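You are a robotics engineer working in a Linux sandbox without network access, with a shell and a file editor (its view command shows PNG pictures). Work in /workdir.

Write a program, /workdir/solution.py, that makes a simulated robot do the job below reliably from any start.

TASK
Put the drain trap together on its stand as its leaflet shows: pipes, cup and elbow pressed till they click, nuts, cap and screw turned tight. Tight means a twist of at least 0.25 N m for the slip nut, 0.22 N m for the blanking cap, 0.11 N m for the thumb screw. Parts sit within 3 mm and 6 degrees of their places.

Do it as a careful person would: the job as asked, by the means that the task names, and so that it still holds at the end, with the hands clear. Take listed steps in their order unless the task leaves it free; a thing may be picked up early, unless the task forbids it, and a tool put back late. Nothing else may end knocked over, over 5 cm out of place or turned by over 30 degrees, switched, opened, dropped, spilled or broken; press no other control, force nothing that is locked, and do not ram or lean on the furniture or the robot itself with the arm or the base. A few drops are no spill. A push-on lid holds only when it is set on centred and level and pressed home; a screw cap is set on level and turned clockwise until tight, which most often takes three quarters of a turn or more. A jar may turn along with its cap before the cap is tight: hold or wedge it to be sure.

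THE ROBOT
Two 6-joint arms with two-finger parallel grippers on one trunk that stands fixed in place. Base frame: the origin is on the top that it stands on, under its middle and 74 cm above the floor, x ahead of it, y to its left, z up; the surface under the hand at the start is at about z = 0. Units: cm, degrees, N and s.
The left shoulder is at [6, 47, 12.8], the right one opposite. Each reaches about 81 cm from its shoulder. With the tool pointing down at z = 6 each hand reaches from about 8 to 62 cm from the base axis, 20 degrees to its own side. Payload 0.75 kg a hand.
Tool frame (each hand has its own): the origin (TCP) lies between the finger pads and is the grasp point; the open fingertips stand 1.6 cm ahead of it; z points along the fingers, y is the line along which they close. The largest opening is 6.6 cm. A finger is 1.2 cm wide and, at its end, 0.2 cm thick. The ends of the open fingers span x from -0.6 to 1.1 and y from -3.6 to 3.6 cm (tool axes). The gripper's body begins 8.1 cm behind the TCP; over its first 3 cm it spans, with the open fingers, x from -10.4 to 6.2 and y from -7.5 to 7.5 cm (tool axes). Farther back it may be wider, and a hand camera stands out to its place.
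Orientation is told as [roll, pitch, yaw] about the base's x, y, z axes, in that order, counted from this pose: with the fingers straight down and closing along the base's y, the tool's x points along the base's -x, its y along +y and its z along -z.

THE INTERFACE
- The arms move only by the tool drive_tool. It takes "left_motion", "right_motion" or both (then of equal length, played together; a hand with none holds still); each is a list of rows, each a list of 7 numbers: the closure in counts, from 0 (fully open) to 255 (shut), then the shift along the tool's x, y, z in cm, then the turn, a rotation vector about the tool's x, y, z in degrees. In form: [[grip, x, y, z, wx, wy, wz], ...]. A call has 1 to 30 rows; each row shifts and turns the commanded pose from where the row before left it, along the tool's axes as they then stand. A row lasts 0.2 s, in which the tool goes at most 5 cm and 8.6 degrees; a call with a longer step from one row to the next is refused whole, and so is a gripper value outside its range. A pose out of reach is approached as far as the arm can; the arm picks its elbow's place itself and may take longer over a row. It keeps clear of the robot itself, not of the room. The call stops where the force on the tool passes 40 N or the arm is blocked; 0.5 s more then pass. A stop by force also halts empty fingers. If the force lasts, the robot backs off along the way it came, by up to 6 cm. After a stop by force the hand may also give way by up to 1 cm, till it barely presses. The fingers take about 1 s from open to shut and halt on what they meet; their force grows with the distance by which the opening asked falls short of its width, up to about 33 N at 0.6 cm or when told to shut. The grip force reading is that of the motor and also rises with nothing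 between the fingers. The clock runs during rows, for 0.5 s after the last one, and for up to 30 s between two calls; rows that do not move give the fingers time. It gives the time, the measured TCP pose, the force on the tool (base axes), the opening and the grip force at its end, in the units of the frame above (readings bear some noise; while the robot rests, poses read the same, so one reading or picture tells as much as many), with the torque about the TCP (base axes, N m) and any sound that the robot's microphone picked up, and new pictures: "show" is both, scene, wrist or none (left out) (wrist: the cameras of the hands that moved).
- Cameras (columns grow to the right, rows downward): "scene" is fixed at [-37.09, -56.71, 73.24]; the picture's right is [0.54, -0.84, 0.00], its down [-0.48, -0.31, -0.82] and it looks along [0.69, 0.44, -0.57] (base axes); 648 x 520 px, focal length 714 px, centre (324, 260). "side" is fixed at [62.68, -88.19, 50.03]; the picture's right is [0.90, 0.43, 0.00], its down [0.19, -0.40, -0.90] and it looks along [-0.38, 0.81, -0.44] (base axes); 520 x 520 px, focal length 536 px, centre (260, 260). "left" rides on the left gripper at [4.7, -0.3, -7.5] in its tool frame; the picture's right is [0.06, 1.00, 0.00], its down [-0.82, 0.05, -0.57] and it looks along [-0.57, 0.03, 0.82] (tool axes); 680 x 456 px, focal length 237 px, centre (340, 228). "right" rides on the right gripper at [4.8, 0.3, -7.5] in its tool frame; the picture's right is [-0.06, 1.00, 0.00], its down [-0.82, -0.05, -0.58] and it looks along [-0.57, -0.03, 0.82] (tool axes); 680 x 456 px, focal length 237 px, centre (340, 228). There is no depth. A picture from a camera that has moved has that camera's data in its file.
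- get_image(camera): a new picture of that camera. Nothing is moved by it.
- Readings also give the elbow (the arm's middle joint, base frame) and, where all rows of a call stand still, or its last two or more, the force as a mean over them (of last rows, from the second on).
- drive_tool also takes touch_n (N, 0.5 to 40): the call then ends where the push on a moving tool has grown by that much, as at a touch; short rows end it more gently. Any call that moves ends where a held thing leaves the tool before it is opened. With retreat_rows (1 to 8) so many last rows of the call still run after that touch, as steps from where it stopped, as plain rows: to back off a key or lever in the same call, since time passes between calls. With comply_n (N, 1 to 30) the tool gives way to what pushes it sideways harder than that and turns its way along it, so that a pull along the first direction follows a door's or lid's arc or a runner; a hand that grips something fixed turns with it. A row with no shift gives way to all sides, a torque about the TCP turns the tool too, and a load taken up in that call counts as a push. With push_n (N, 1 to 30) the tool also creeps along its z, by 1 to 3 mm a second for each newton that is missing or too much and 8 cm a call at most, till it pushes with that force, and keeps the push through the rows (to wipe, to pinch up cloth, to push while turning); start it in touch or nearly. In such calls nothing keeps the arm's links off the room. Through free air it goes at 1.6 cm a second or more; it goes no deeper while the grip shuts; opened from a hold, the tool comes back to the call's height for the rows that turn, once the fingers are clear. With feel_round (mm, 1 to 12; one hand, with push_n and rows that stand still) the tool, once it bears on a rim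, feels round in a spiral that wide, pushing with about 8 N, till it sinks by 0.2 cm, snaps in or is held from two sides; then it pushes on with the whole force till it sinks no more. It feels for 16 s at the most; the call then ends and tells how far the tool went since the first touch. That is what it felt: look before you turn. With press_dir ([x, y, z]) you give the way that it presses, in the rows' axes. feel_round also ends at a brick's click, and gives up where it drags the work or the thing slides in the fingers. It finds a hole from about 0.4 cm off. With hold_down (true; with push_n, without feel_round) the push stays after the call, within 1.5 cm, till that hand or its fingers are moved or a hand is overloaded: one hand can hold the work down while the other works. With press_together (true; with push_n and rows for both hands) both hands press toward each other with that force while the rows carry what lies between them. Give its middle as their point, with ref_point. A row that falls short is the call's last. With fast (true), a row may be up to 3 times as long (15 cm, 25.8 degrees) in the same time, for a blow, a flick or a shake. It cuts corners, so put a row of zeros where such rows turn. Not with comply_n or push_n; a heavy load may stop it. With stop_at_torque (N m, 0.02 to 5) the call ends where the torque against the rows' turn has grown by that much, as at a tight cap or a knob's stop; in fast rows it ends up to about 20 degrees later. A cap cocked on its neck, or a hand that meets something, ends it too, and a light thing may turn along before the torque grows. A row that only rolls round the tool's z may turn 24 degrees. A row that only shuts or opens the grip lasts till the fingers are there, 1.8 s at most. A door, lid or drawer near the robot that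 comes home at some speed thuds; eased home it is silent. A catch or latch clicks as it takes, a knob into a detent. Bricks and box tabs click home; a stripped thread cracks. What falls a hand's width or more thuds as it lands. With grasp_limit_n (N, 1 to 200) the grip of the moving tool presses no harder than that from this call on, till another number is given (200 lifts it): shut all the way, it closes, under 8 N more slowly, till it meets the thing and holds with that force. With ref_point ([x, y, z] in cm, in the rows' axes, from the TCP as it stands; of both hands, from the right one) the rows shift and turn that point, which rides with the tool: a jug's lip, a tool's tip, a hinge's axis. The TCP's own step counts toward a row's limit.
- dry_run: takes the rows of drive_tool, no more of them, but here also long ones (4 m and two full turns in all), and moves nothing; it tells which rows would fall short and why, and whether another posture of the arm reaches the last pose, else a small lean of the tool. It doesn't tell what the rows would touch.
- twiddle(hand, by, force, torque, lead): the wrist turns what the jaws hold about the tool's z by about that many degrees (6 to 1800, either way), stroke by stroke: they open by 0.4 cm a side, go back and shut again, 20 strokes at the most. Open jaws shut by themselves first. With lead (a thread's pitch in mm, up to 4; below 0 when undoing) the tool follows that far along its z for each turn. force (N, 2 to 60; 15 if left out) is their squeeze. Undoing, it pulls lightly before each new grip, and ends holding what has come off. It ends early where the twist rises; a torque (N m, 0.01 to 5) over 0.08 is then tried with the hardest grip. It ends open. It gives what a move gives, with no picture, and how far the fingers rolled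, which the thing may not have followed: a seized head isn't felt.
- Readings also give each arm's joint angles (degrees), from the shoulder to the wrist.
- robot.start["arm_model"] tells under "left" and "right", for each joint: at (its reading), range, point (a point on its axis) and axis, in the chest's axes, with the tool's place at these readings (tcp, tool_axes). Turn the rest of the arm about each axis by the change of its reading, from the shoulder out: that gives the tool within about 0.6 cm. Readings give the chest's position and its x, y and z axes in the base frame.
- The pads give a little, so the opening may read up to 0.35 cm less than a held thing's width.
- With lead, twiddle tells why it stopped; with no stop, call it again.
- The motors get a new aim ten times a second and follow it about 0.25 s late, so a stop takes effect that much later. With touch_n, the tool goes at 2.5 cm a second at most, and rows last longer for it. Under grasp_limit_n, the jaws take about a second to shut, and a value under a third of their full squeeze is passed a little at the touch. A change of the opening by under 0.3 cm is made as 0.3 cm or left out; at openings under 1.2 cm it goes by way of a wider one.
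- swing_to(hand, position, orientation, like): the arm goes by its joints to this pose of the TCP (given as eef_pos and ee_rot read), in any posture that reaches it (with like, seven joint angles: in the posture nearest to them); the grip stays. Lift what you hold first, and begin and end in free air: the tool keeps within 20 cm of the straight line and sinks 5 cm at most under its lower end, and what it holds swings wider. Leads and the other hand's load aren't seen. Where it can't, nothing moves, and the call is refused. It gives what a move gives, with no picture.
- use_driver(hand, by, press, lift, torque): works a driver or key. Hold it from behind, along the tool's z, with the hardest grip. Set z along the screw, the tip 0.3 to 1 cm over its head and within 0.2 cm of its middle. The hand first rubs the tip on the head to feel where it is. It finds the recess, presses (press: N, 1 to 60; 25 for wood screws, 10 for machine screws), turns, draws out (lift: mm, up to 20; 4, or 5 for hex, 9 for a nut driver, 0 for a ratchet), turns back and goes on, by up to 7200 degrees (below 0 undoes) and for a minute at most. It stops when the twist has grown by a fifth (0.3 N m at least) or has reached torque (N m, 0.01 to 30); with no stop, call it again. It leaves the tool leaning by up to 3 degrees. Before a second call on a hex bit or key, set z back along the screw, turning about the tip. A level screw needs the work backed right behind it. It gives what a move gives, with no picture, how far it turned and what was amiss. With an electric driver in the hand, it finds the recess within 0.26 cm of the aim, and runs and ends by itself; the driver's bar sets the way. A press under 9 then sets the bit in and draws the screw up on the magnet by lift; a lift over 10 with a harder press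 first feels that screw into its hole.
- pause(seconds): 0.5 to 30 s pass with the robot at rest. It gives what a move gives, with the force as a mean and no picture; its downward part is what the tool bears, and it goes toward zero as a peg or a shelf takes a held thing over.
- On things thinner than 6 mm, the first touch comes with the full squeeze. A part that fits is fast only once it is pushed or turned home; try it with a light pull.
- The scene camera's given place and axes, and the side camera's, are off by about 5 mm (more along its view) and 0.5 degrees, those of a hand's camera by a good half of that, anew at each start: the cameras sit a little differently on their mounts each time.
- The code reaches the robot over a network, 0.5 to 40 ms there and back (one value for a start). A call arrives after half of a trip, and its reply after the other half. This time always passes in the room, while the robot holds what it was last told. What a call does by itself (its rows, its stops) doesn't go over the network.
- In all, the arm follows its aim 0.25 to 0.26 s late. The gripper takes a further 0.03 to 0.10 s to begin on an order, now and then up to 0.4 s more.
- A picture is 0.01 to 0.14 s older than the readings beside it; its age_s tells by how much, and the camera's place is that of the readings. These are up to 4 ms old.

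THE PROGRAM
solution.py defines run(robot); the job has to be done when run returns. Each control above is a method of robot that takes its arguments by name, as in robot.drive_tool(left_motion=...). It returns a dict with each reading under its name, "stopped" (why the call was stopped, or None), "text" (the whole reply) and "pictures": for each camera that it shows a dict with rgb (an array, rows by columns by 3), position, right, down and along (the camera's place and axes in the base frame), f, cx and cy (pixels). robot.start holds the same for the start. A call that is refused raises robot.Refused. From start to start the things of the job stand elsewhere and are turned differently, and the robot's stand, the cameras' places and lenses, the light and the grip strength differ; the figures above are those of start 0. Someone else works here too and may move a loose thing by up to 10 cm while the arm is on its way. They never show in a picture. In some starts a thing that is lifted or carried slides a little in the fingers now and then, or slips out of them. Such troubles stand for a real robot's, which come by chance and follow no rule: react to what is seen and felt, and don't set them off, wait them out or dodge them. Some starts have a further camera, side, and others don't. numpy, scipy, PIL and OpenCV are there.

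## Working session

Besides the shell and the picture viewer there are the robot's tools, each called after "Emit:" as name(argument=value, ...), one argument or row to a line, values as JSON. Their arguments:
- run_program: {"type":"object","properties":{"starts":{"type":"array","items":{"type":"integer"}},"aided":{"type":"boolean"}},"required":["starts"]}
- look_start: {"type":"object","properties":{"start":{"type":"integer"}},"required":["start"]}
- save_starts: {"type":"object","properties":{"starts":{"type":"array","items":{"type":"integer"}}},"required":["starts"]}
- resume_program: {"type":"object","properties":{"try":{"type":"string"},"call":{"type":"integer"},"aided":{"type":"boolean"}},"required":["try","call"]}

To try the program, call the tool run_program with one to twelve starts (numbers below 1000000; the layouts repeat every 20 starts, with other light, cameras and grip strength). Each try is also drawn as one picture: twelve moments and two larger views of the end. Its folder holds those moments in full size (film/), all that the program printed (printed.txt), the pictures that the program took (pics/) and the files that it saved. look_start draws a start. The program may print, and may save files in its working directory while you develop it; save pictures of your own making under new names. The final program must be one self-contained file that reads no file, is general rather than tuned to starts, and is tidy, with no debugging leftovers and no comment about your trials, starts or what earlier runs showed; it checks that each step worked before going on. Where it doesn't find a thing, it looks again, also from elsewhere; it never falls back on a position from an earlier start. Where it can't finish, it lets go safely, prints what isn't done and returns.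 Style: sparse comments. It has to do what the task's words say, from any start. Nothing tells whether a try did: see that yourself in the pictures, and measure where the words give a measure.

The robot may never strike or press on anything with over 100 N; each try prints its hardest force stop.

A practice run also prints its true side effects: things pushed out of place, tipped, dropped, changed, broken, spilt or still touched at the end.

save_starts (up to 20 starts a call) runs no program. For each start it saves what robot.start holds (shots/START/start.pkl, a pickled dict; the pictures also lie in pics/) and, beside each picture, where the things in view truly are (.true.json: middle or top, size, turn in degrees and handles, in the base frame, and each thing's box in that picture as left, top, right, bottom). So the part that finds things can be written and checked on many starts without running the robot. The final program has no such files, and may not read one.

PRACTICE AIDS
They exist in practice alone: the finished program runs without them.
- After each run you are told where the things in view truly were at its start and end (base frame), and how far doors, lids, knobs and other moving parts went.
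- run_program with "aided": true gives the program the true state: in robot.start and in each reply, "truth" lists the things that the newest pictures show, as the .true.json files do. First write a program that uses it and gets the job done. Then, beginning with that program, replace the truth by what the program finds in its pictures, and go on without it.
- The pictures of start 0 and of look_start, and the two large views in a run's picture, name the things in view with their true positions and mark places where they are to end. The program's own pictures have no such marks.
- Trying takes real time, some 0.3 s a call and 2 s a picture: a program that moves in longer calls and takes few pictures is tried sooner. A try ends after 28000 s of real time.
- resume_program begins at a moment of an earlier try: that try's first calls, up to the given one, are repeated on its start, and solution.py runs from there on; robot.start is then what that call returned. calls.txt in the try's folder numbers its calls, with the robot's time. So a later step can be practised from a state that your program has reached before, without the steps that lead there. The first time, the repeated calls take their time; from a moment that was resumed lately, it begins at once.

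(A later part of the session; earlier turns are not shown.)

```bash
cd /workdir; cat src/l_fit.py
```

```text
# ---------------------------------------------------------------- fitting parts

PECKS = [np.zeros(3)] * 2 + [np.array([math.cos(a * DEG), math.sin(a * DEG), 0]) for a in (0, 180, 60, 240, 120, 300)]
GENTLE, PUSH, WRIST_FRICTION = 12, 9, 0.04


class Fitter(Handler):
    def at_stand(self, arm):
        self.park(self.other(arm))
        self.landmarks, self.host = STAND, None
        arm.loosen()

    def unlatched(self):
        """How many of the push fits on the trap are not home."""
        return max(sum(part.placed for part in self.parts if part.kind == "push") - self.ears.snaps + self.ears.pops, 0)

    def height(self, arm):
        return (arm.tool @ arm.held.in_hand)[2, 3] - arm.held.seat[2, 3]

    def over(self, arm, seat, height):
        """The tool pose that has the held part at a height over its seat."""
        return arm.leaned(shifted(seat, height * EZ) @ inv(arm.held.in_hand), apply(arm.held.in_hand, -arm.held.half * EZ))

    def hover(self, arm, seat, height):
        arm.settle(self.over(arm, seat, height), 0.07, apply(arm.held.in_hand, -arm.held.half * EZ), (1, 1, 0.3))

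    def size_up(self, arm, seat):
        """Holds the part beside its seat, where the camera sees both whole; gives the seat as it is seen."""
        part, host = arm.held, arm.held.host
        self.at_stand(arm)
        ahead, far = unit((seat @ inv(part.in_hand))[:3, 0] * [1, 1, 0]), 2.4 + 0.5 * part.radius
        options = [(self.over(arm, shifted(seat, far * (side * cross(EZ, ahead) - back * ahead)), part.lift + up), 0.25 * up + 1.5 * (1 - back))
                   for side in (-1, 1) for back in (1, 0.3) for up in (0.5, 2, 4)]
        tools = np.array([T for T, _ in options])
        joints = arm.inverse(tools)
        cost = [extra + 6 * apart(T, seat @ inv(part.in_hand))[1] for T, extra in options] + 3 * np.exp(-self.free(arm, joints, self.obstacles(arm)) / 0.7)
        self.travel(arm, tools[np.argmin(cost + 20 * (arm.room(joints) < 0))])
        arm.glide(arm.tool, rest=1)
        view = self.check_hold(arm)
        if not host:
            return seat
        blockers = SCREENS + STAND + self.part_solids([host]) + part.solids(arm.tool @ part.in_hand)
        fit = search([view], edges_for(host.shapes, blockers), host.T, spread((0.12, 0.12, 0.04), 0.4), 600, 2, 3)
        note("host", host.name, view, fit, fit.T[:3, 3] - host.seat[:3, 3])
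        if fit.score > 0.3:
            host.T, self.host = pose(np.r_[fit.T[:2, 3], host.T[2, 3]], host.T[:3, :3]), host
        return shifted(seat, (host.T[:3, 3] - host.seat[:3, 3]) * [1, 1, 0] * (fit.score > 0.3))

    def aim_over(self, arm, seat):
        part = arm.held
        self.travel(arm, self.over(arm, seat, part.lift + 0.2))
        for count in range(3):
            self.check_hold(arm, True)
            off = norm((apply(arm.tool @ part.in_hand, -part.half * EZ) - seat[:3, 3])[:2])
            self.hover(arm, seat, part.lift - 0.5)
            if count and off < 0.12:
                break

    def lower(self, arm, seat, goal, caught=0.55):
        """Takes the held part straight down to a height over its seat; gives how far it stays short."""
        for height in np.linspace(self.height(arm), goal, int(abs(self.height(arm) - goal) / 0.7) + 2)[1:]:
            reply = arm.glide(self.over(arm, seat, height), 0.5, rest=2, touching=height < arm.held.lift - 0.9)
            note("down", height, (arm.tool @ arm.held.in_hand)[:3, 3] - seat[:3, 3], arm.force)
            if reply["stopped"] or self.height(arm) > height + caught:
                break
        return self.height(arm) - goal

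    def peck(self, arm, seat, rim, goal, radius):
        """Tries places round the seat till the held part gets past a rim, toward a height; gives the place aimed at."""
        drift = np.zeros(3)
        for count, way in enumerate(PECKS):
            place = shifted(seat, radius * turns(2, arm.joints[0]) @ way)
            if count == 1 and norm(drift) < 0.07:
                continue
            if count:
                height = np.clip(self.height(arm), rim, rim + 0.4) + 0.4
                arm.glide(shifted(arm.tool, 0.5 * EZ), 0.5, rest=1)
                self.hover(arm, place, height)
            if self.lower(arm, shifted(place, -drift), goal) < 0.55 * (rim - goal):
                return shifted(place, -drift)
            foot = apply(arm.tool @ arm.held.in_hand, -arm.held.half * EZ)
            drift = np.clip(drift + 0.7 * (foot - place[:3, 3]) * [1, 1, 0], -0.3, 0.3)    # friction takes the way down off its line
        raise Trouble("the %s does not find its way in" % arm.held.name)

    def press(self, arm, gripping=True):
        """Pushes straight down, harder step by step, till no joint is open. A side load would spring a joint as the push ends."""
        start, sunk = arm.tool, 0
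        for force in range(15, 32, 4):
            arm.bear(shifted(start, sunk * EZ), force)
            sunk = min(arm.tool[2, 3] - start[2, 3], 0)
            note("pressed", force, untwist(arm.tool @ inv(start), apply(start, EZ)), arm.force, self.unlatched())
            if not self.unlatched() or sunk < -0.9:
                break
        if not gripping:
            arm.jump(shifted(arm.tool, 1.2 * EZ))
        for share in (1, 0.5, 0) if gripping else ():
            arm.bear(arm.tool, share * force)
            note("eased", untwist(arm.tool @ inv(start), apply(start, EZ)), arm.force, self.unlatched())

    def push_in(self, arm, seat):
        """Presses the held part home, as hard as the fingers can without its sliding in them."""
        part = arm.held
        self.lower(arm, self.peck(arm, seat, part.rim, part.rim - 0.65, 0.2), 0.15)
        part.T, part.placed = seat, True
        self.press(arm)
        arm.loosen()
        return True

    def slip_over(self, arm, seat):
        """Takes the held nut down over the seal, which may hang on the pipe's shoulder, and then over that shoulder."""
        start = arm.held.start
        self.peck(arm, seat, start + 1.3, start + 0.65, 0.25)
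        try:
            self.peck(arm, seat, start + 0.7, start - 0.1, 0.12)
        except Trouble:
            self.lower(arm, seat, start - 0.1)

    def start_thread(self, arm, seat):
        """Sets the tip of the held screw into its hole. Where it stands on the rim, turning it lets it slide in."""
        place, way = self.peck(arm, seat, arm.held.rim, arm.held.rim - 0.7, 0.14), 1 if arm.q[5] < 0.5 else -1
        arm.fingers(0, GENTLE)
        touch = self.lower(arm, place, 0.1) + 0.1
        note("!touch", arm.held)
        for turn in np.arange(1, 6) * 32 * DEG:
            if self.height(arm) < max(min(touch - 0.25, 0.42), 0.3):
                break
            arm.glide(self.over(arm, place @ pose(R=turns(2, -way * turn)), 0.1), rest=1, touching=True)
            note("wiggle", touch, self.height(arm), arm.force)
        arm.fingers(0)
        self.check_hold(arm, True)
        return self.height(arm) < 0.5

    def set_in(self, arm, seat):
        """Takes the held part from over its seat down into it; tells whether it got there."""
        part = arm.held
        if part.kind == "push":
            return self.push_in(arm, seat)
        if part.slender:
            return self.start_thread(arm, seat)
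        if part.rim:
            return self.peck(arm, seat, part.rim, part.start, 0.16) is not None
        goal = part.start - 0.1
        if part.sink:
            goal = part.start + 0.05 - part.half - apply(inv(part.in_hand), hand_balls(0)[0])[:, 2].min()
        if part.name == "slip nut":
            self.slip_over(arm, seat)
        elif self.lower(arm, seat, goal) > 0.4 and part.kind != "ring":
            arm.feel_round(8)
        self.check_hold(arm, True)
        T = arm.tool @ part.in_hand
        off, tilt = norm(apply(T, -part.half * EZ)[:2] - part.seat[:2, 3]), angle(T[:3, 2], EZ)
        note("set", self.height(arm) - goal, off, tilt / DEG)
        return self.height(arm) - goal < (0.9 if part.name == "slip nut" else 0.6) and off < 0.5 and tilt < 12 * DEG

    def put(self, part):
        """Fetches a part, sets it in its place, lets go and looks at how it sits."""
        grips = Grips(self, part)
        arm, seat = self.fetch(grips)
        note("held", part)
        before = part.in_hand
        seat = self.size_up(arm, seat)
        if not alike(part, before, part.in_hand, 2) and np.isinf(grips.seat_costs(arm, inv(part.in_hand)[None], np.array([arm.gap + 0.1])).min()):
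            raise Trouble("the %s has slid in the fingers" % part.name)
        self.aim_over(arm, seat)
        if not self.set_in(arm, seat):
            raise Trouble("the %s does not go in" % part.name)
        note("!down", part)
        arm.relax()
        part.T = shifted(seat, min(part.start, 1) * EZ)
        self.let_go(arm, part, 0.95 if part.sink else 1.2, part.lift - part.start + 2)
        if not self.review(part, self.look(arm)):
            raise Trouble("the %s does not sit in its place" % part.name)
        note("put", part)

    def spy(self, part, view, T):
        """Fits a part in a picture near a pose on the trap; fit.seen tells whether it is there."""
        scene = STAND + SCREENS + self.part_solids([part])
        edges_of = edges_for(part.shapes, scene + self.prepare(view).hidden_by)
        starts = [T, T @ FLIP] if part in self.parts[1:3] and not part.done and self.unlatched() else [T]
        fits = [search([view], edges_of, start, spread((0.18, 0.18, 0.45), (3, 3, 9) if len(part.spins) == 1 else 3), 1500, 3) for start in starts]
        if part.name == "pipe seal":
            shoulder = shifted(part.seat, (part.start - 1.4) * EZ)
            hooked = [shoulder @ pose(R=turns(2, a) @ turns(1, tilt * DEG)) for a in np.arange(8) * math.pi / 4 for tilt in (8, 22)]
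            fits = [refine([view], edges_of, start, spread(0.2, 5)) for start in hooked + [part.seat]]
        for fit in fits:
            fit.merit = evidence(part, fit, view, scene)
        fit = max(fits, key=lambda fit: fit.merit - 4 * (fit.T[2, 2] < 0))
        fit.seen = fit.count > 20 and (fit.score > 0.3 and fit.merit > 2 or fit.score > 0.45 and part.colour not in VIVID and fit.merit > -4)
        note("spy", view.arm.name, part.name, view, fit, fit.merit, fit.T[:3, 3] - part.seat[:3, 3], angle(fit.T[:3, 2], EZ) / DEG)
        return fit

    def review(self, part, view=None):
        """Looks, if need be from several sides, whether a part is on its place, and notes what is found."""
        T, views, astray = shifted(part.seat, 0 if part.done else min(part.start, 1) * EZ), [], []
        T = T if part.T is None else pose(T[:3, 3], part.T[:3, :3] if len(part.spins) == 1 else None)
        part.T, part.placed = T, True
        for _ in range(3):
            views.append(view or self.sight(T[:3, 3], 13, (15, 40), views))
            fit, view = self.spy(part, views[-1], T), None
            off, tilt = fit.T[:3, 3] - part.seat[:3, 3], angle(fit.T[:3, 2], EZ)
            high = 1.3 if part.torque else 0.45 if part.kind == "lay" else 0.9
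            if fit.seen and (part.name == "pipe seal" or norm(off[:2]) < 0.5 + 0.2 * bool(part.sink) and off[2] < high and tilt < (25 if part.torque else 10) * DEG):
                part.T = fit.T
                return True
            astray += [fit.T] if fit.seen else []
            if len(astray) == 2:
                break
        part.T = astray[-1] if astray else None
        part.placed = part.done = False
        return False

    def from_above(self, part, G, opening, sweeping=False, spins=range(0, 360, 15)):
        """The arm and the spin of the grip G along a fitted part's axis, and how far that grip can turn on."""
        G, best = np.array([pose(R=turns(2, -a * DEG)) @ G for a in spins]), (np.inf,)
        solids = self.obstacles(but=[part] if sweeping else self.stack(part))
        for graze, arm in itertools.product((0, 0.3), self.arms):
            tools = [np.array([arm.leaned(T @ g) for g in G]) for T in (part.T, pose(part.seat[:3, 3], part.T[:3, :3]))]
            cost = np.maximum(*[rate(self, arm, T, np.full(len(G), opening), solids, None, graze) for T in tools])
            cost += 20 * angle(tools[1][0, :3, 2], -part.T[:3, 2]) + 20 * graze
            roll = arm.inverse(tools[0])[:, 5]
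            for first, n in itertools.product(range(len(G)), range(3, 18) if sweeping else (0,)):
                span = (first + np.arange(n + 1)) % len(G)
                value = cost[span].max() + (2.0 / n if sweeping else 0.1 * abs(roll[first] - arm.joints[5]))
                if roll[span[-1]] >= roll[first] and value < best[0]:
                    best = value, arm, G[first], n * 15
        if not np.isfinite(best[0]):
            raise Trouble("no hand reaches the %s from above" % part.name)
        return best[1:]

    def stack(self, part):
        """The parts that share an axis with this one, in the order in which they go on."""
        return [other for other in self.parts if norm((other.seat - part.seat)[:2, 3]) < 1]

    def come_down(self, arm, T, gap):
        """Brings the empty fingers to a pose on the trap from above."""
        self.at_stand(arm)
        arm.opening, arm.grip = gap, counts(gap)
        self.travel(arm, arm.leaned(shifted(T, 3.5 * EZ)))
        for back in (1.6, 0):
            self.look(arm)
            arm.settle(arm.leaned(shifted(T, back * EZ)), 0.08, 1.5 * EZ, (1, 1, 0.3))

    def press_home(self, part):
        """Presses with the fingertips on the middle of a stack's top part, till the joints under it stay clicked.

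        Tells whether one of them came open again at the last try."""
        height, gap, closing = part.top
        part.T = pose(np.r_[part.T[:2, 3], part.seat[2, 3]], part.seat[:3, :3])
        arm, G, _ = self.from_above(part, pose((0, 0, height - part.half + 2.15), DOWN) @ pose((-0.33, 0, 0)), gap + 0.3)
        self.come_down(arm, part.T @ G, gap)
        if closing:
            arm.fingers(0, 10)
        for _ in range(5):
            for T in (part.T, part.seat):
                arm.glide(arm.leaned(shifted(T @ G, -0.7 * EZ)), 0.4, rest=1, touching=True)
            pops = self.ears.pops
            self.press(arm, closing)
            if closing or self.ears.pops == pops or not self.unlatched():
                break
            self.look(arm)
            arm.settle(arm.leaned(part.T @ G), 0.08, 1.5 * EZ, (1, 1, 0.3))
        note("!home", part)
        self.let_go(arm, part, 0.8 * closing, 4)
        arm.loosen()
        if not self.review(part, self.look(arm)) or self.unlatched() and part.T[2, 3] - part.seat[2, 3] > 0.4:
            raise Trouble("the %s does not click home" % part.name)
        return self.ears.pops > pops

    def swivel(self, elbow):
        """Turns the elbow on its pipe till its spout points the right way."""
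        F, width, depth = elbow.holds[0]
        for _ in range(4):
            R = elbow.T[:3, :3] @ elbow.seat[:3, :3].T
            off = math.atan2(R[1, 0], R[0, 0]) / DEG
            note("swivel", off, elbow)
            if abs(off) < 3.3:
                return
            elbow.T = pose(elbow.seat[:3, 3], turns(2, off * DEG) @ elbow.seat[:3, :3])
            arm, G, _ = self.from_above(elbow, F @ pose((0, 0, depth), DOWN), width + 1.3, spins=(0, 180))
            self.at_stand(arm)
            self.grab(arm, elbow, G, width, width + 1.3, 200)
            arm.bear(arm.tool, PUSH)
            arm.roll(off + math.copysign(0.5, off), 3)
            arm.relax()
            elbow.T[:3, :3] = elbow.seat[:3, :3]
            self.let_go(arm, elbow, 1.2, 4)
            if not self.review(elbow, self.look(arm)):
                break
        raise Trouble("the elbow does not point the right way")

    def centre(self, part):
        """Nudges a ring that lies off its middle, with a fingertip on either side of it."""
        for count in range(4):
            off = (part.T[:3, 3] - part.host.T[:3, 3]) * [1, 1, 0]
            note("centre", off, part)
            if norm(off) < 0.15 + 0.03 * count and angle(part.T[:3, 2], EZ) < 4.5 * DEG:
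                return
            part.T = pose(part.T[:3, 3], turns(2, math.atan2(-off[0], off[1])))
            arm, G, _ = self.from_above(part, pose((0, 0, part.seat[2, 3] - part.T[2, 3] + 1.05), DOWN) @ pose((-0.33, 0, 0)), OPEN, spins=(0, 180))
            self.come_down(arm, shifted(part.T @ G, -0.3 * off), OPEN)
            arm.settle(arm.leaned(shifted(part.T @ G, -off)), 0.07, 1.5 * EZ, (1, 1, 0.3))
            arm.fingers(0, 4)
            note("caliper", arm.gap)
            self.let_go(arm, part, 1.2, 4)
            if not self.review(part, self.look(arm)):
                break
        raise Trouble("the %s does not lie in the middle" % part.name)

    def steady(self, cup, driver, T):
        """Holds the cup from the side with the other hand, clear of the driver that is to turn in the pose T."""
        arm, width, cup.T = self.other(driver), cup.holds[0][1], cup.seat.copy()
        G = np.array([pose((0, 0, height - cup.half), turns(2, a * DEG) @ DOWN @ turns(1, tilt * DEG)) @ pose((-0.3, 0, -depth))
                      for a in range(0, 360, 5) for tilt, height, depth in ((88, 2.65, 0.85), (78, 2.65, 0.85), (67, 2.45, 1.2))])
        swept = [solid for a in cup.spins[::2] for solid in self.arm_solids(driver, driver.inverse(T @ pose(R=turns(2, a))), 3.0)]
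        solids, joints = self.obstacles(but=[cup]), arm.inverse(cup.T @ G)
        cost = 0.3 * np.abs(joints[:, 3]) - 2 * G[:, 2, 2]
        for back, gap in ((0, OPEN), (0, width), (5.5, OPEN)):
            cost += rate(self, arm, cup.T @ G @ pose((0, 0, -back)), np.full(len(G), gap), solids, np.isfinite(cost), 0.3)
        cost += rate(self, arm, cup.T @ G, np.full(len(G), OPEN), swept, np.isfinite(cost), 0.9)
        if np.isinf(cost.min()):
            raise Trouble("no hand can hold the " + cup.name)
        note("steady", arm.name, cost.min(), np.isfinite(cost).sum(), (joints[np.argmin(cost)] / DEG).round().tolist(), self.free(arm, joints[np.argmin(cost)][None], swept))
        arm.loosen()
        self.grab(arm, cup, G[np.argmin(cost)], width, OPEN, 15)
        note("!steady", cup)
        arm.held, cup.T = None, cup.seat.copy()

    def stroke(self, arm, part, sweep):
        """Turns the held part on by up to sweep degrees; tells whether it has come tight."""
        start = arm.q[5]  # dev
        arm.bear(arm.tool, PUSH)
        reply = arm.roll(sweep, 12 if self.height(arm) > 0.45 or part.slender else 6, stop_at_torque=0.05 + 0.35 * part.torque)
        note("piece", (arm.q[5] - start) / DEG, self.height(arm), arm.force, arm.twist, self.unlatched())
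        note("!stroke", part)
        tight = (reply["stopped"] or arm.twist > 0.8 * part.torque) and self.snug(arm, part)
        arm.relax()
        return tight

    def snug(self, arm, part):
        """Turns on in small steps with the hardest grip, till the twist is well over what the part needs."""
        twists, count, need = [], 4 if part.slender else 2, WRIST_FRICTION + part.torque
        while len(twists) < 14 and arm.room(arm.joints) > -3 * DEG:
            arm.roll(*[1.5 if part.slender or max(twists, default=0) < 0.8 * part.torque else 0.7] * 2)
            twists.append(arm.twist)
            if sum(twists[-count:]) / count > need + 0.25 * part.torque + 0.01:
                break
        note("snug", np.array(twists))
        return np.convolve(twists + [0], np.ones(count + 1) / (count + 1)).max() > need or sum(twists[-count:]) / count > need + 0.25 * part.torque

    def tighten(self, part):
        """Screws a part down stroke by stroke. The thumb screw would turn the cup along, so the other hand holds that."""
        (F, width, depth), cup = part.holds[0], self.parts[8]
        play, rise = (0.07, 0.25) if part.slender else (0.2, 1.3)
        part.T, opening = shifted(part.seat, np.clip(part.T[:3, 3] - part.seat[:3, 3], (-play, -play, 0), (play, play, rise))), min(width + 1.3, OPEN)
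        arm, G, sweep = self.from_above(part, F @ pose((0, 0, depth + 0.35 * part.slender), DOWN), opening, True)
        self.at_stand(arm)
        if part.slender:
            self.steady(cup, arm, arm.leaned(part.T @ G))
        self.grab(arm, part, G, width, opening, 200)
        for _ in range(int((1500 if part.slender else 2400) / sweep) + 3):
            start = arm.q[5]
            tight = self.stroke(arm, part, sweep)
            part.T, arm.held = pose((arm.tool @ inv(G))[:3, 3]), None
            arm.fingers(min(arm.gap + 1.1, OPEN))
            if tight:
                break
            part.T = shifted(part.seat, 0.1 * EZ) if part.slender else part.T
            arm.roll((start - arm.aim[5]) / DEG, 20)
            arm.loosen()
            fit = self.watch(arm, part, spread(0.07, 0.5) if part.slender else spread(0.15, 1.5))
            if fit.score > 0.2:
                part.T = pose(fit.T[:3, 3])
            note("turning", part)
            arm.settle(arm.leaned(part.T @ G), 0.15 - 0.05 * part.slender, tries=3)
            arm.relax()
            arm.fingers(0)
            if abs(arm.gap - width) > 0.6:
                raise Trouble("the fingers missed the " + part.name)
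            arm.hold(part, inv(arm.tool) @ part.T)
        self.let_go(arm, part, 0, part.lift + 1)
        if part.slender:
            self.let_go(self.other(arm), cup, 1.5, 6)
        arm.loosen()
        seated = self.review(part, self.look(arm))
        note("tight", part)
        if not tight or not seated or part.T[2, 3] - part.seat[2, 3] > 0.45 + 0.25 * part.slender:
            raise Trouble("the %s does not come down tight" % part.name)
```

```bash
cd /workdir; cat src/m_job.py; cat dev/harness.py; cat dev/x10.py; cat dev/mk.sh
```

```text
# ---------------------------------------------------------------- the job

class Job(Fitter):
    def steps(self):
        """The leaflet's order. Both nuts go on before either is turned, as they take the seals down."""
        washer, long_pipe, short_pipe, cap, seal, other_seal, nut, other_nut, cup, elbow, gasket, flange, screw, dome = self.parts
        return [(self.place, washer), (self.click, long_pipe), (self.click, short_pipe), (self.screw_on, cap), (self.place, seal),
                (self.place, other_seal), (self.place, nut), (self.place, other_nut), (self.screw_on, nut), (self.screw_on, other_nut),
                (self.click, cup), (self.click, elbow), (self.lay_true, gasket), (self.place, flange), (self.screw_on, screw), (self.place, dome)]

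    def empty_hands(self, but=None):
        for arm in self.arms:
            if arm.held and arm.held is not but:
                self.lay_down(Grips(self, arm.held), arm)

    def place(self, part):
        if part.placed:
            return
        if all(arm.held is not part for arm in self.arms):
            if part.T is None:
                self.survey()
            self.choose_twin(part)
            if part.T is None and self.review(part):
                return
            if part.T is None:
                raise Trouble("the %s is not to be found" % part.name)
        self.put(part)

    def choose_twin(self, part):
        """Of two like parts, the inlet gets the one that lies on its side."""
        for twin in self.parts:
            if twin.name == part.name and twin is not part and not twin.placed and twin.T is not None:
                if part.T is None or (twin.T[1, 3] - part.T[1, 3]) * (part.seat[1, 3] - twin.seat[1, 3]) > 0:
                    part.T, twin.T = twin.T, part.T

    def click(self, part):
        self.place(part)
        if self.unlatched():
            self.press_home(part)
        part.T, part.done = pose(part.seat[:3, 3], turns(2, math.atan2(part.T[1, 0], part.T[0, 0]))), True

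    def screw_on(self, part):
        self.place(part)
        self.tighten(part)
        part.T, part.done = part.seat.copy(), True

    def lay_true(self, part):
        self.place(part)
        self.centre(part)
        part.T, part.done = pose(np.r_[part.T[:2, 3], part.seat[2, 3]]), True

    def audit(self):
        """Looks whether the top part of each stack is still there."""
        self.ears.alarm, self.landmarks, self.host = False, STAND, None
        for base in self.parts[:3]:
            for part in reversed(self.stack(base)):
                if part.placed:
                    T = part.T
                    if self.review(part):
                        part.T = T if part.done else part.T
                        break

    def secure(self, near):
        """Presses the push fits home again after one was heard to give, first those near the last work."""
        for pipe in sorted(self.parts[1:3], key=lambda pipe: norm((pipe.seat - near.seat)[:2, 3])):
            for part in reversed(self.stack(pipe)):
                if self.unlatched() and part.placed and part.top:
                    T = part.T
                    if self.review(part):
                        gave = self.press_home(part)
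                        part.T = T if part.done else part.T
                        if gave:
                            return
                        break

    def check_over(self):
        """Looks at the finished trap once more; tells whether all is there and home."""
        elbow = self.parts[9]
        self.audit()
        if elbow.placed and self.review(elbow):
            self.swivel(elbow)
        if self.unlatched():
            raise Trouble("a push fit is not clicked home")
        return all(part.finished() for part in self.parts)

    def recover(self, count):
        for arm in sorted(self.arms, key=lambda arm: bool(arm.held)):
            self.withdraw(arm)
        if count % 3 == 0:
            self.empty_hands()
            self.ears.alarm = True

    def work(self):
        """Always takes the first step that is still open, and tries it again where it fails."""
        failures, failed, part, screw = {part: 0 for part in self.parts}, None, self.parts[0], self.parts[12]
        while True:
            try:
                if failed:
                    self.recover(failures[failed])
                if self.ears.alarm:
                    self.audit()
                if self.unlatched() and screw.done == screw.placed and not any(arm.held for arm in self.arms):    # a loose screw takes no push
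                    self.secure(part)
                step, part = next(((step, part) for step, part in self.steps() if not (part.placed if step == self.place else part.done)), (None, part))
                self.empty_hands(but=part)
                if step:
                    step(part)
                    note("step", part)
                elif self.check_over():
                    return
                failed = None
            except (Trouble, self.robot.Refused) as trouble:
                print("Trouble: %s." % trouble)
                failed = part
                note("TROUBLE", str(trouble), failed)
                failures[failed] += 1
                if failures[failed] > 12:
                    raise Trouble(str(trouble))
                if failures[failed] % 4 == 0 and not failed.placed:
                    failed.T = None

    def stand_clear(self):
        for arm in self.arms:
            try:
                self.withdraw(arm)
                if arm.held:
                    self.lay_down(Grips(self, arm.held), arm)
                self.park(arm)
            except (Trouble, self.robot.Refused) as trouble:
                print("While standing clear: %s." % trouble)


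def run(robot):
    job = Job(robot)
    try:
        job.find_stand()
        job.work()
    except Trouble as trouble:
        print("Stopped: %s. Not done: %s." % (trouble, ", ".join(part.name for part in job.parts if not part.finished())))
    job.stand_clear()


# ================= development harness
import pickle,json,glob,time,traceback
np.set_printoptions(precision=2,suppress=True,linewidth=200)
CAP=[2900]
class Timeout(Exception): pass
class Spy:
    def __init__(s,robot,n=0):
        s.r,s.n,s.start,s.Refused,s.t,s.truth=robot,n,robot.start,robot.Refused,0,None
    def __getattr__(s,name):
        def call(**k):
            s.n+=1
            if s.t>CAP[0]: raise Timeout()
            try: r=getattr(s.r,name)(**k)
            except s.Refused as e: LOG.write('   #%d %s REFUSED %s\n'%(s.n,name,str(e)[:300]));raise
            s.t=r.get('t',s.t)
            if r.get('truth'):
                s.truth=r['truth']
                if name=='get_image': pickle.dump((s.n,s.t,[(t['name'],t['centre'],t.get('yaw'),t.get('tilt')) for t in s.truth]),TRUTH);TRUTH.flush()
            if name in('drive_tool','swing_to'):
                h='left' if 'left_motion' in k or k.get('hand')=='left' else 'right'
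                pickle.dump(dict(n=s.n,t=s.t,h=h,name=name,rows=len(k.get(h+'_motion',[])),text=r['text'] if 'heard' in r['text'] or r['stopped'] else '',**{a:r.get(h+'_'+a) for a in('eef_pos','ee_rot','wrist_force','mean force','torque','finger_gap','finger_force')}),CALLS);CALLS.flush()
            o={a:b for a,b in k.items() if 'motion' not in a and a not in('hand','seconds','stop_at_torque','press_dir','show','grasp_limit_n','position','orientation','like')}
            extra=[l for l in r.get('text','').split('\n') if not l.startswith(('left_','right_','t:','chest')) and 'joints allow a turn' not in l and not l.startswith('stops so far')]
            if name!='get_image' and (extra or o): LOG.write('   #%d t%.0f %s %s: %s\n'%(s.n,s.t,name,o or '',' | '.join(extra).replace('; the commanded pose is now the measured one','')[:500]));LOG.flush()
            return r
        return call
LOG=open('log.txt','w');TRUTH=open('truth.pkl','wb');CALLS=open('calls.pkl','wb');VIEWS=open('views.pkl','wb');JOB=[None]
def note(*words):
    out=[];rec={}
    if isinstance(words[-1],Part):
        tell(JOB[0],words[-1],' '.join('%.0f'%w if isinstance(w,float) else str(w) for w in words[:-1]))
        if words[0]=='step': LOG.write('== step done %s at t %.0f cpu %.0f\n'%(words[-1].name,JOB[0].robot.t,time.process_time()))
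        return
    for w in words:
        if isinstance(w,View): rec['view']=w;out.append('sure %.2f'%getattr(w,'sure',0))
        elif isinstance(w,Fit): rec['fit']=w;out.append('score %.2f n%d'%(w.score,w.count))
        elif isinstance(w,dict) and 'text' in w: out.append('F %s %s'%(w['left_finger_force'],w['right_finger_force']))
        elif isinstance(w,np.ndarray) and w.shape==(6,) and words[0]!='snug': out.append('%s %s'%(w[:3].round(2),(w[3:]/DEG).round(1)))
        elif isinstance(w,(float,np.floating)): out.append('%.2f'%w)
        else: out.append(str(w))
    job=JOB[0];LOG.write('#%d '%job.robot.n+' '.join(out)+'\n');LOG.flush()
    if 'view' in rec:
        v=rec['view'];pickle.dump(dict(n=job.robot.n,words=[w for w in words if isinstance(w,str)],png=cv2.imencode('.jpg',v.rgb,[1,95,cv2.IMWRITE_JPEG_SAMPLING_FACTOR,cv2.IMWRITE_JPEG_SAMPLING_FACTOR_444])[1],arm=v.arm.name,wood=v.arm.wood,T=v.T,free=np.packbits(v.free),f=v.f,c=v.c,sure=getattr(v,'sure',0),
            fit=rec['fit'].T if 'fit' in rec else None,score=rec['fit'].score if 'fit' in rec else 0,tools={a.name:(a.tool,a.gap) for a in job.arms},parts=[(p.T,p.done,p.placed,p.in_hand) for p in job.parts]),VIEWS);VIEWS.flush()
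def checkpoint(job,tag):
    keep=lambda d:{k:v for k,v in d.items() if k not in('robot','held','sounds')}
    st={k:v for k,v in job.robot.start.items() if k!='truth'}
    if not os.path.exists('start.pkl'): pickle.dump(st,open('start.pkl','wb'))
    pickle.dump(dict(n=job.robot.n,arms=[keep(a.__dict__) for a in job.arms],held=[job.parts.index(a.held) if a.held else None for a in job.arms],
        parts=[{k:v for k,v in p.__dict__.items() if k in STATE} for p in job.parts],base=job.fixed[-1][1]@inv(job.fixed[-1][0].at)),open('ck_%s.pkl'%tag,'wb'))
    LOG.write('== checkpoint %s at call %d, t %.0f, cpu %.0f\n'%(tag,job.robot.n,job.robot.t,time.process_time()));LOG.flush()
STATE=('T','in_hand','done','placed','clicked')
def begin(robot,make,resume=None):
    spy=Spy(robot)
    if resume:
        run_,tag=resume;ck=pickle.load(open('/workdir/runs/%s/ck_%s.pkl'%(run_,tag),'rb'));spy.start=pickle.load(open('/workdir/runs/%s/start.pkl'%run_,'rb'))
    job=JOB[0]=make(spy)
    if resume:
        spy.n=ck['n']
        for a,d,h in zip(job.arms,ck['arms'],ck['held']): a.__dict__.update({'adrift':True,**d});a.held=None if h is None else job.parts[h]
        for p,d in zip(job.parts,ck['parts']): p.__dict__.update({k:v for k,v in d.items() if k!='seat' or d['done']})
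        feet=[rod(a.shoulder*[1,1,0],a.shoulder*[1,1,.2],11) for a in job.arms]
        job.fixed=job.fixed+place([rod((0,0,0),(0,0,12),7),rod((0,0,6),(-22,0,60),4)]+feet,ck['base'])
    return job
def truth_of(s):
    out=[]
    for f in glob.glob(f'/workdir/shots/{s%20}/pics/*.true.json'):
        j=json.load(open(f))
        for t in (j if isinstance(j,list) else j['things']):
            if not any(o['name']==t['name'] and o['centre']==t['centre'] for o in out): out.append(t)
    by={t['name']:np.array(t['centre']) for t in out}
    c=(by['waste gasket']-[-3.5,20,0] if 'waste gasket' in by else by['trap stand'])*[1,1,0]
    return [dict(t,centre=np.array(t['centre'])-c) for t in out],c
START=int(os.getcwd().split('start')[-1].split('_')[0]) if 'start' in os.getcwd() else int(os.environ.get('START',7))
def tell(job,part,tag=''):
    c=truth_of(START)[1]
    held=next((a for a in job.arms if a.held is part),None)
    if tag.startswith('!') and job.robot.truth and held: job.robot.get_image(camera=held.name)
    T=held.tool@part.in_hand if held else part.T
    ts=[dict(t,centre=t['centre']-c) for t in job.robot.truth or [] if t['name']==part.name]
    if tag.startswith('found') and not any(p.placed for p in job.parts): ts=ts or [t for t in truth_of(START)[0] if t['name']==part.name]+ts
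    if tag.startswith('found'): ts=[t for t in truth_of(START)[0] if t['name']==part.name]
    if T is None: return note('TRUE',tag,part.name,'unknown',*[t['centre'] for t in ts],'')
    if not ts: return note('TRUE',tag,part.name,'believed',T[:3,3],'')
    t=min(ts,key=lambda t:norm(t['centre']-T[:3,3]))
    note('TRUE',tag,part.name,t['centre'],'tilt',t['tilt'],'yaw',t['yaw'],'believed',T[:3,3],'tilt %.0f'%(angle(T[:3,2],EZ)/DEG)+(' yaw %.1f'%(math.atan2(T[1,0],T[0,0])/DEG) if len(part.spins)==1 else ''))
MOVES=open('moves.pkl','wb');_follow=Arm.follow
def _logged(self,path,rest=0,**o):
    e=dict(arm=self.name,n=self.robot.n,q0=self.q.copy(),aim0=self.aim.copy(),slack=self.slack.copy(),path=np.asarray(path)-self.state[:6],rest=rest,o=o,adrift=self.adrift,t0=self.robot.t)
    r=_follow(self,path,rest,**o);e.update(q1=self.q.copy(),aim1=self.aim.copy(),t1=self.robot.t,stopped=r['stopped'],force=self.force,torque=r[self.name+'_torque']);pickle.dump(e,MOVES);MOVES.flush();return r
Arm.follow=_logged
def guarded(f):
    def run(robot):
        try: f(robot)
        except Timeout: print('TIMEOUT; open:',[p.name for p in JOB[0].parts if not p.finished()])
        except Exception: t=traceback.format_exc();LOG.write(t[-900:]);LOG.flush();print(t.strip().split('\n')[-1])
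    return run

@guarded
def run(robot):
    job=begin(robot,Job,None)
    try:
        job.find_stand();job.work()
    except Trouble as t: print('STOPPED',t);note('STOPPED',str(t))
    job.stand_clear();note('END t',job.robot.t)
    if job.robot.truth: job.robot.get_image(camera='scene');[tell(job,p,'END') for p in job.parts]
#!/bin/bash
# mk.sh NAME [run tag]
cd /workdir; { cat src/[a-y]_*.py dev/harness.py; if [ -n "$2" ]; then echo "RESUME=('$2','$3')"; else echo "RESUME=None"; fi; cat dev/$1.py; } > solution.py; python3 -c "compile(open('solution.py').read(),'s','exec')"
if [ -n "$2" ]; then grep "checkpoint $3 " runs/$2/log.txt; fi
```

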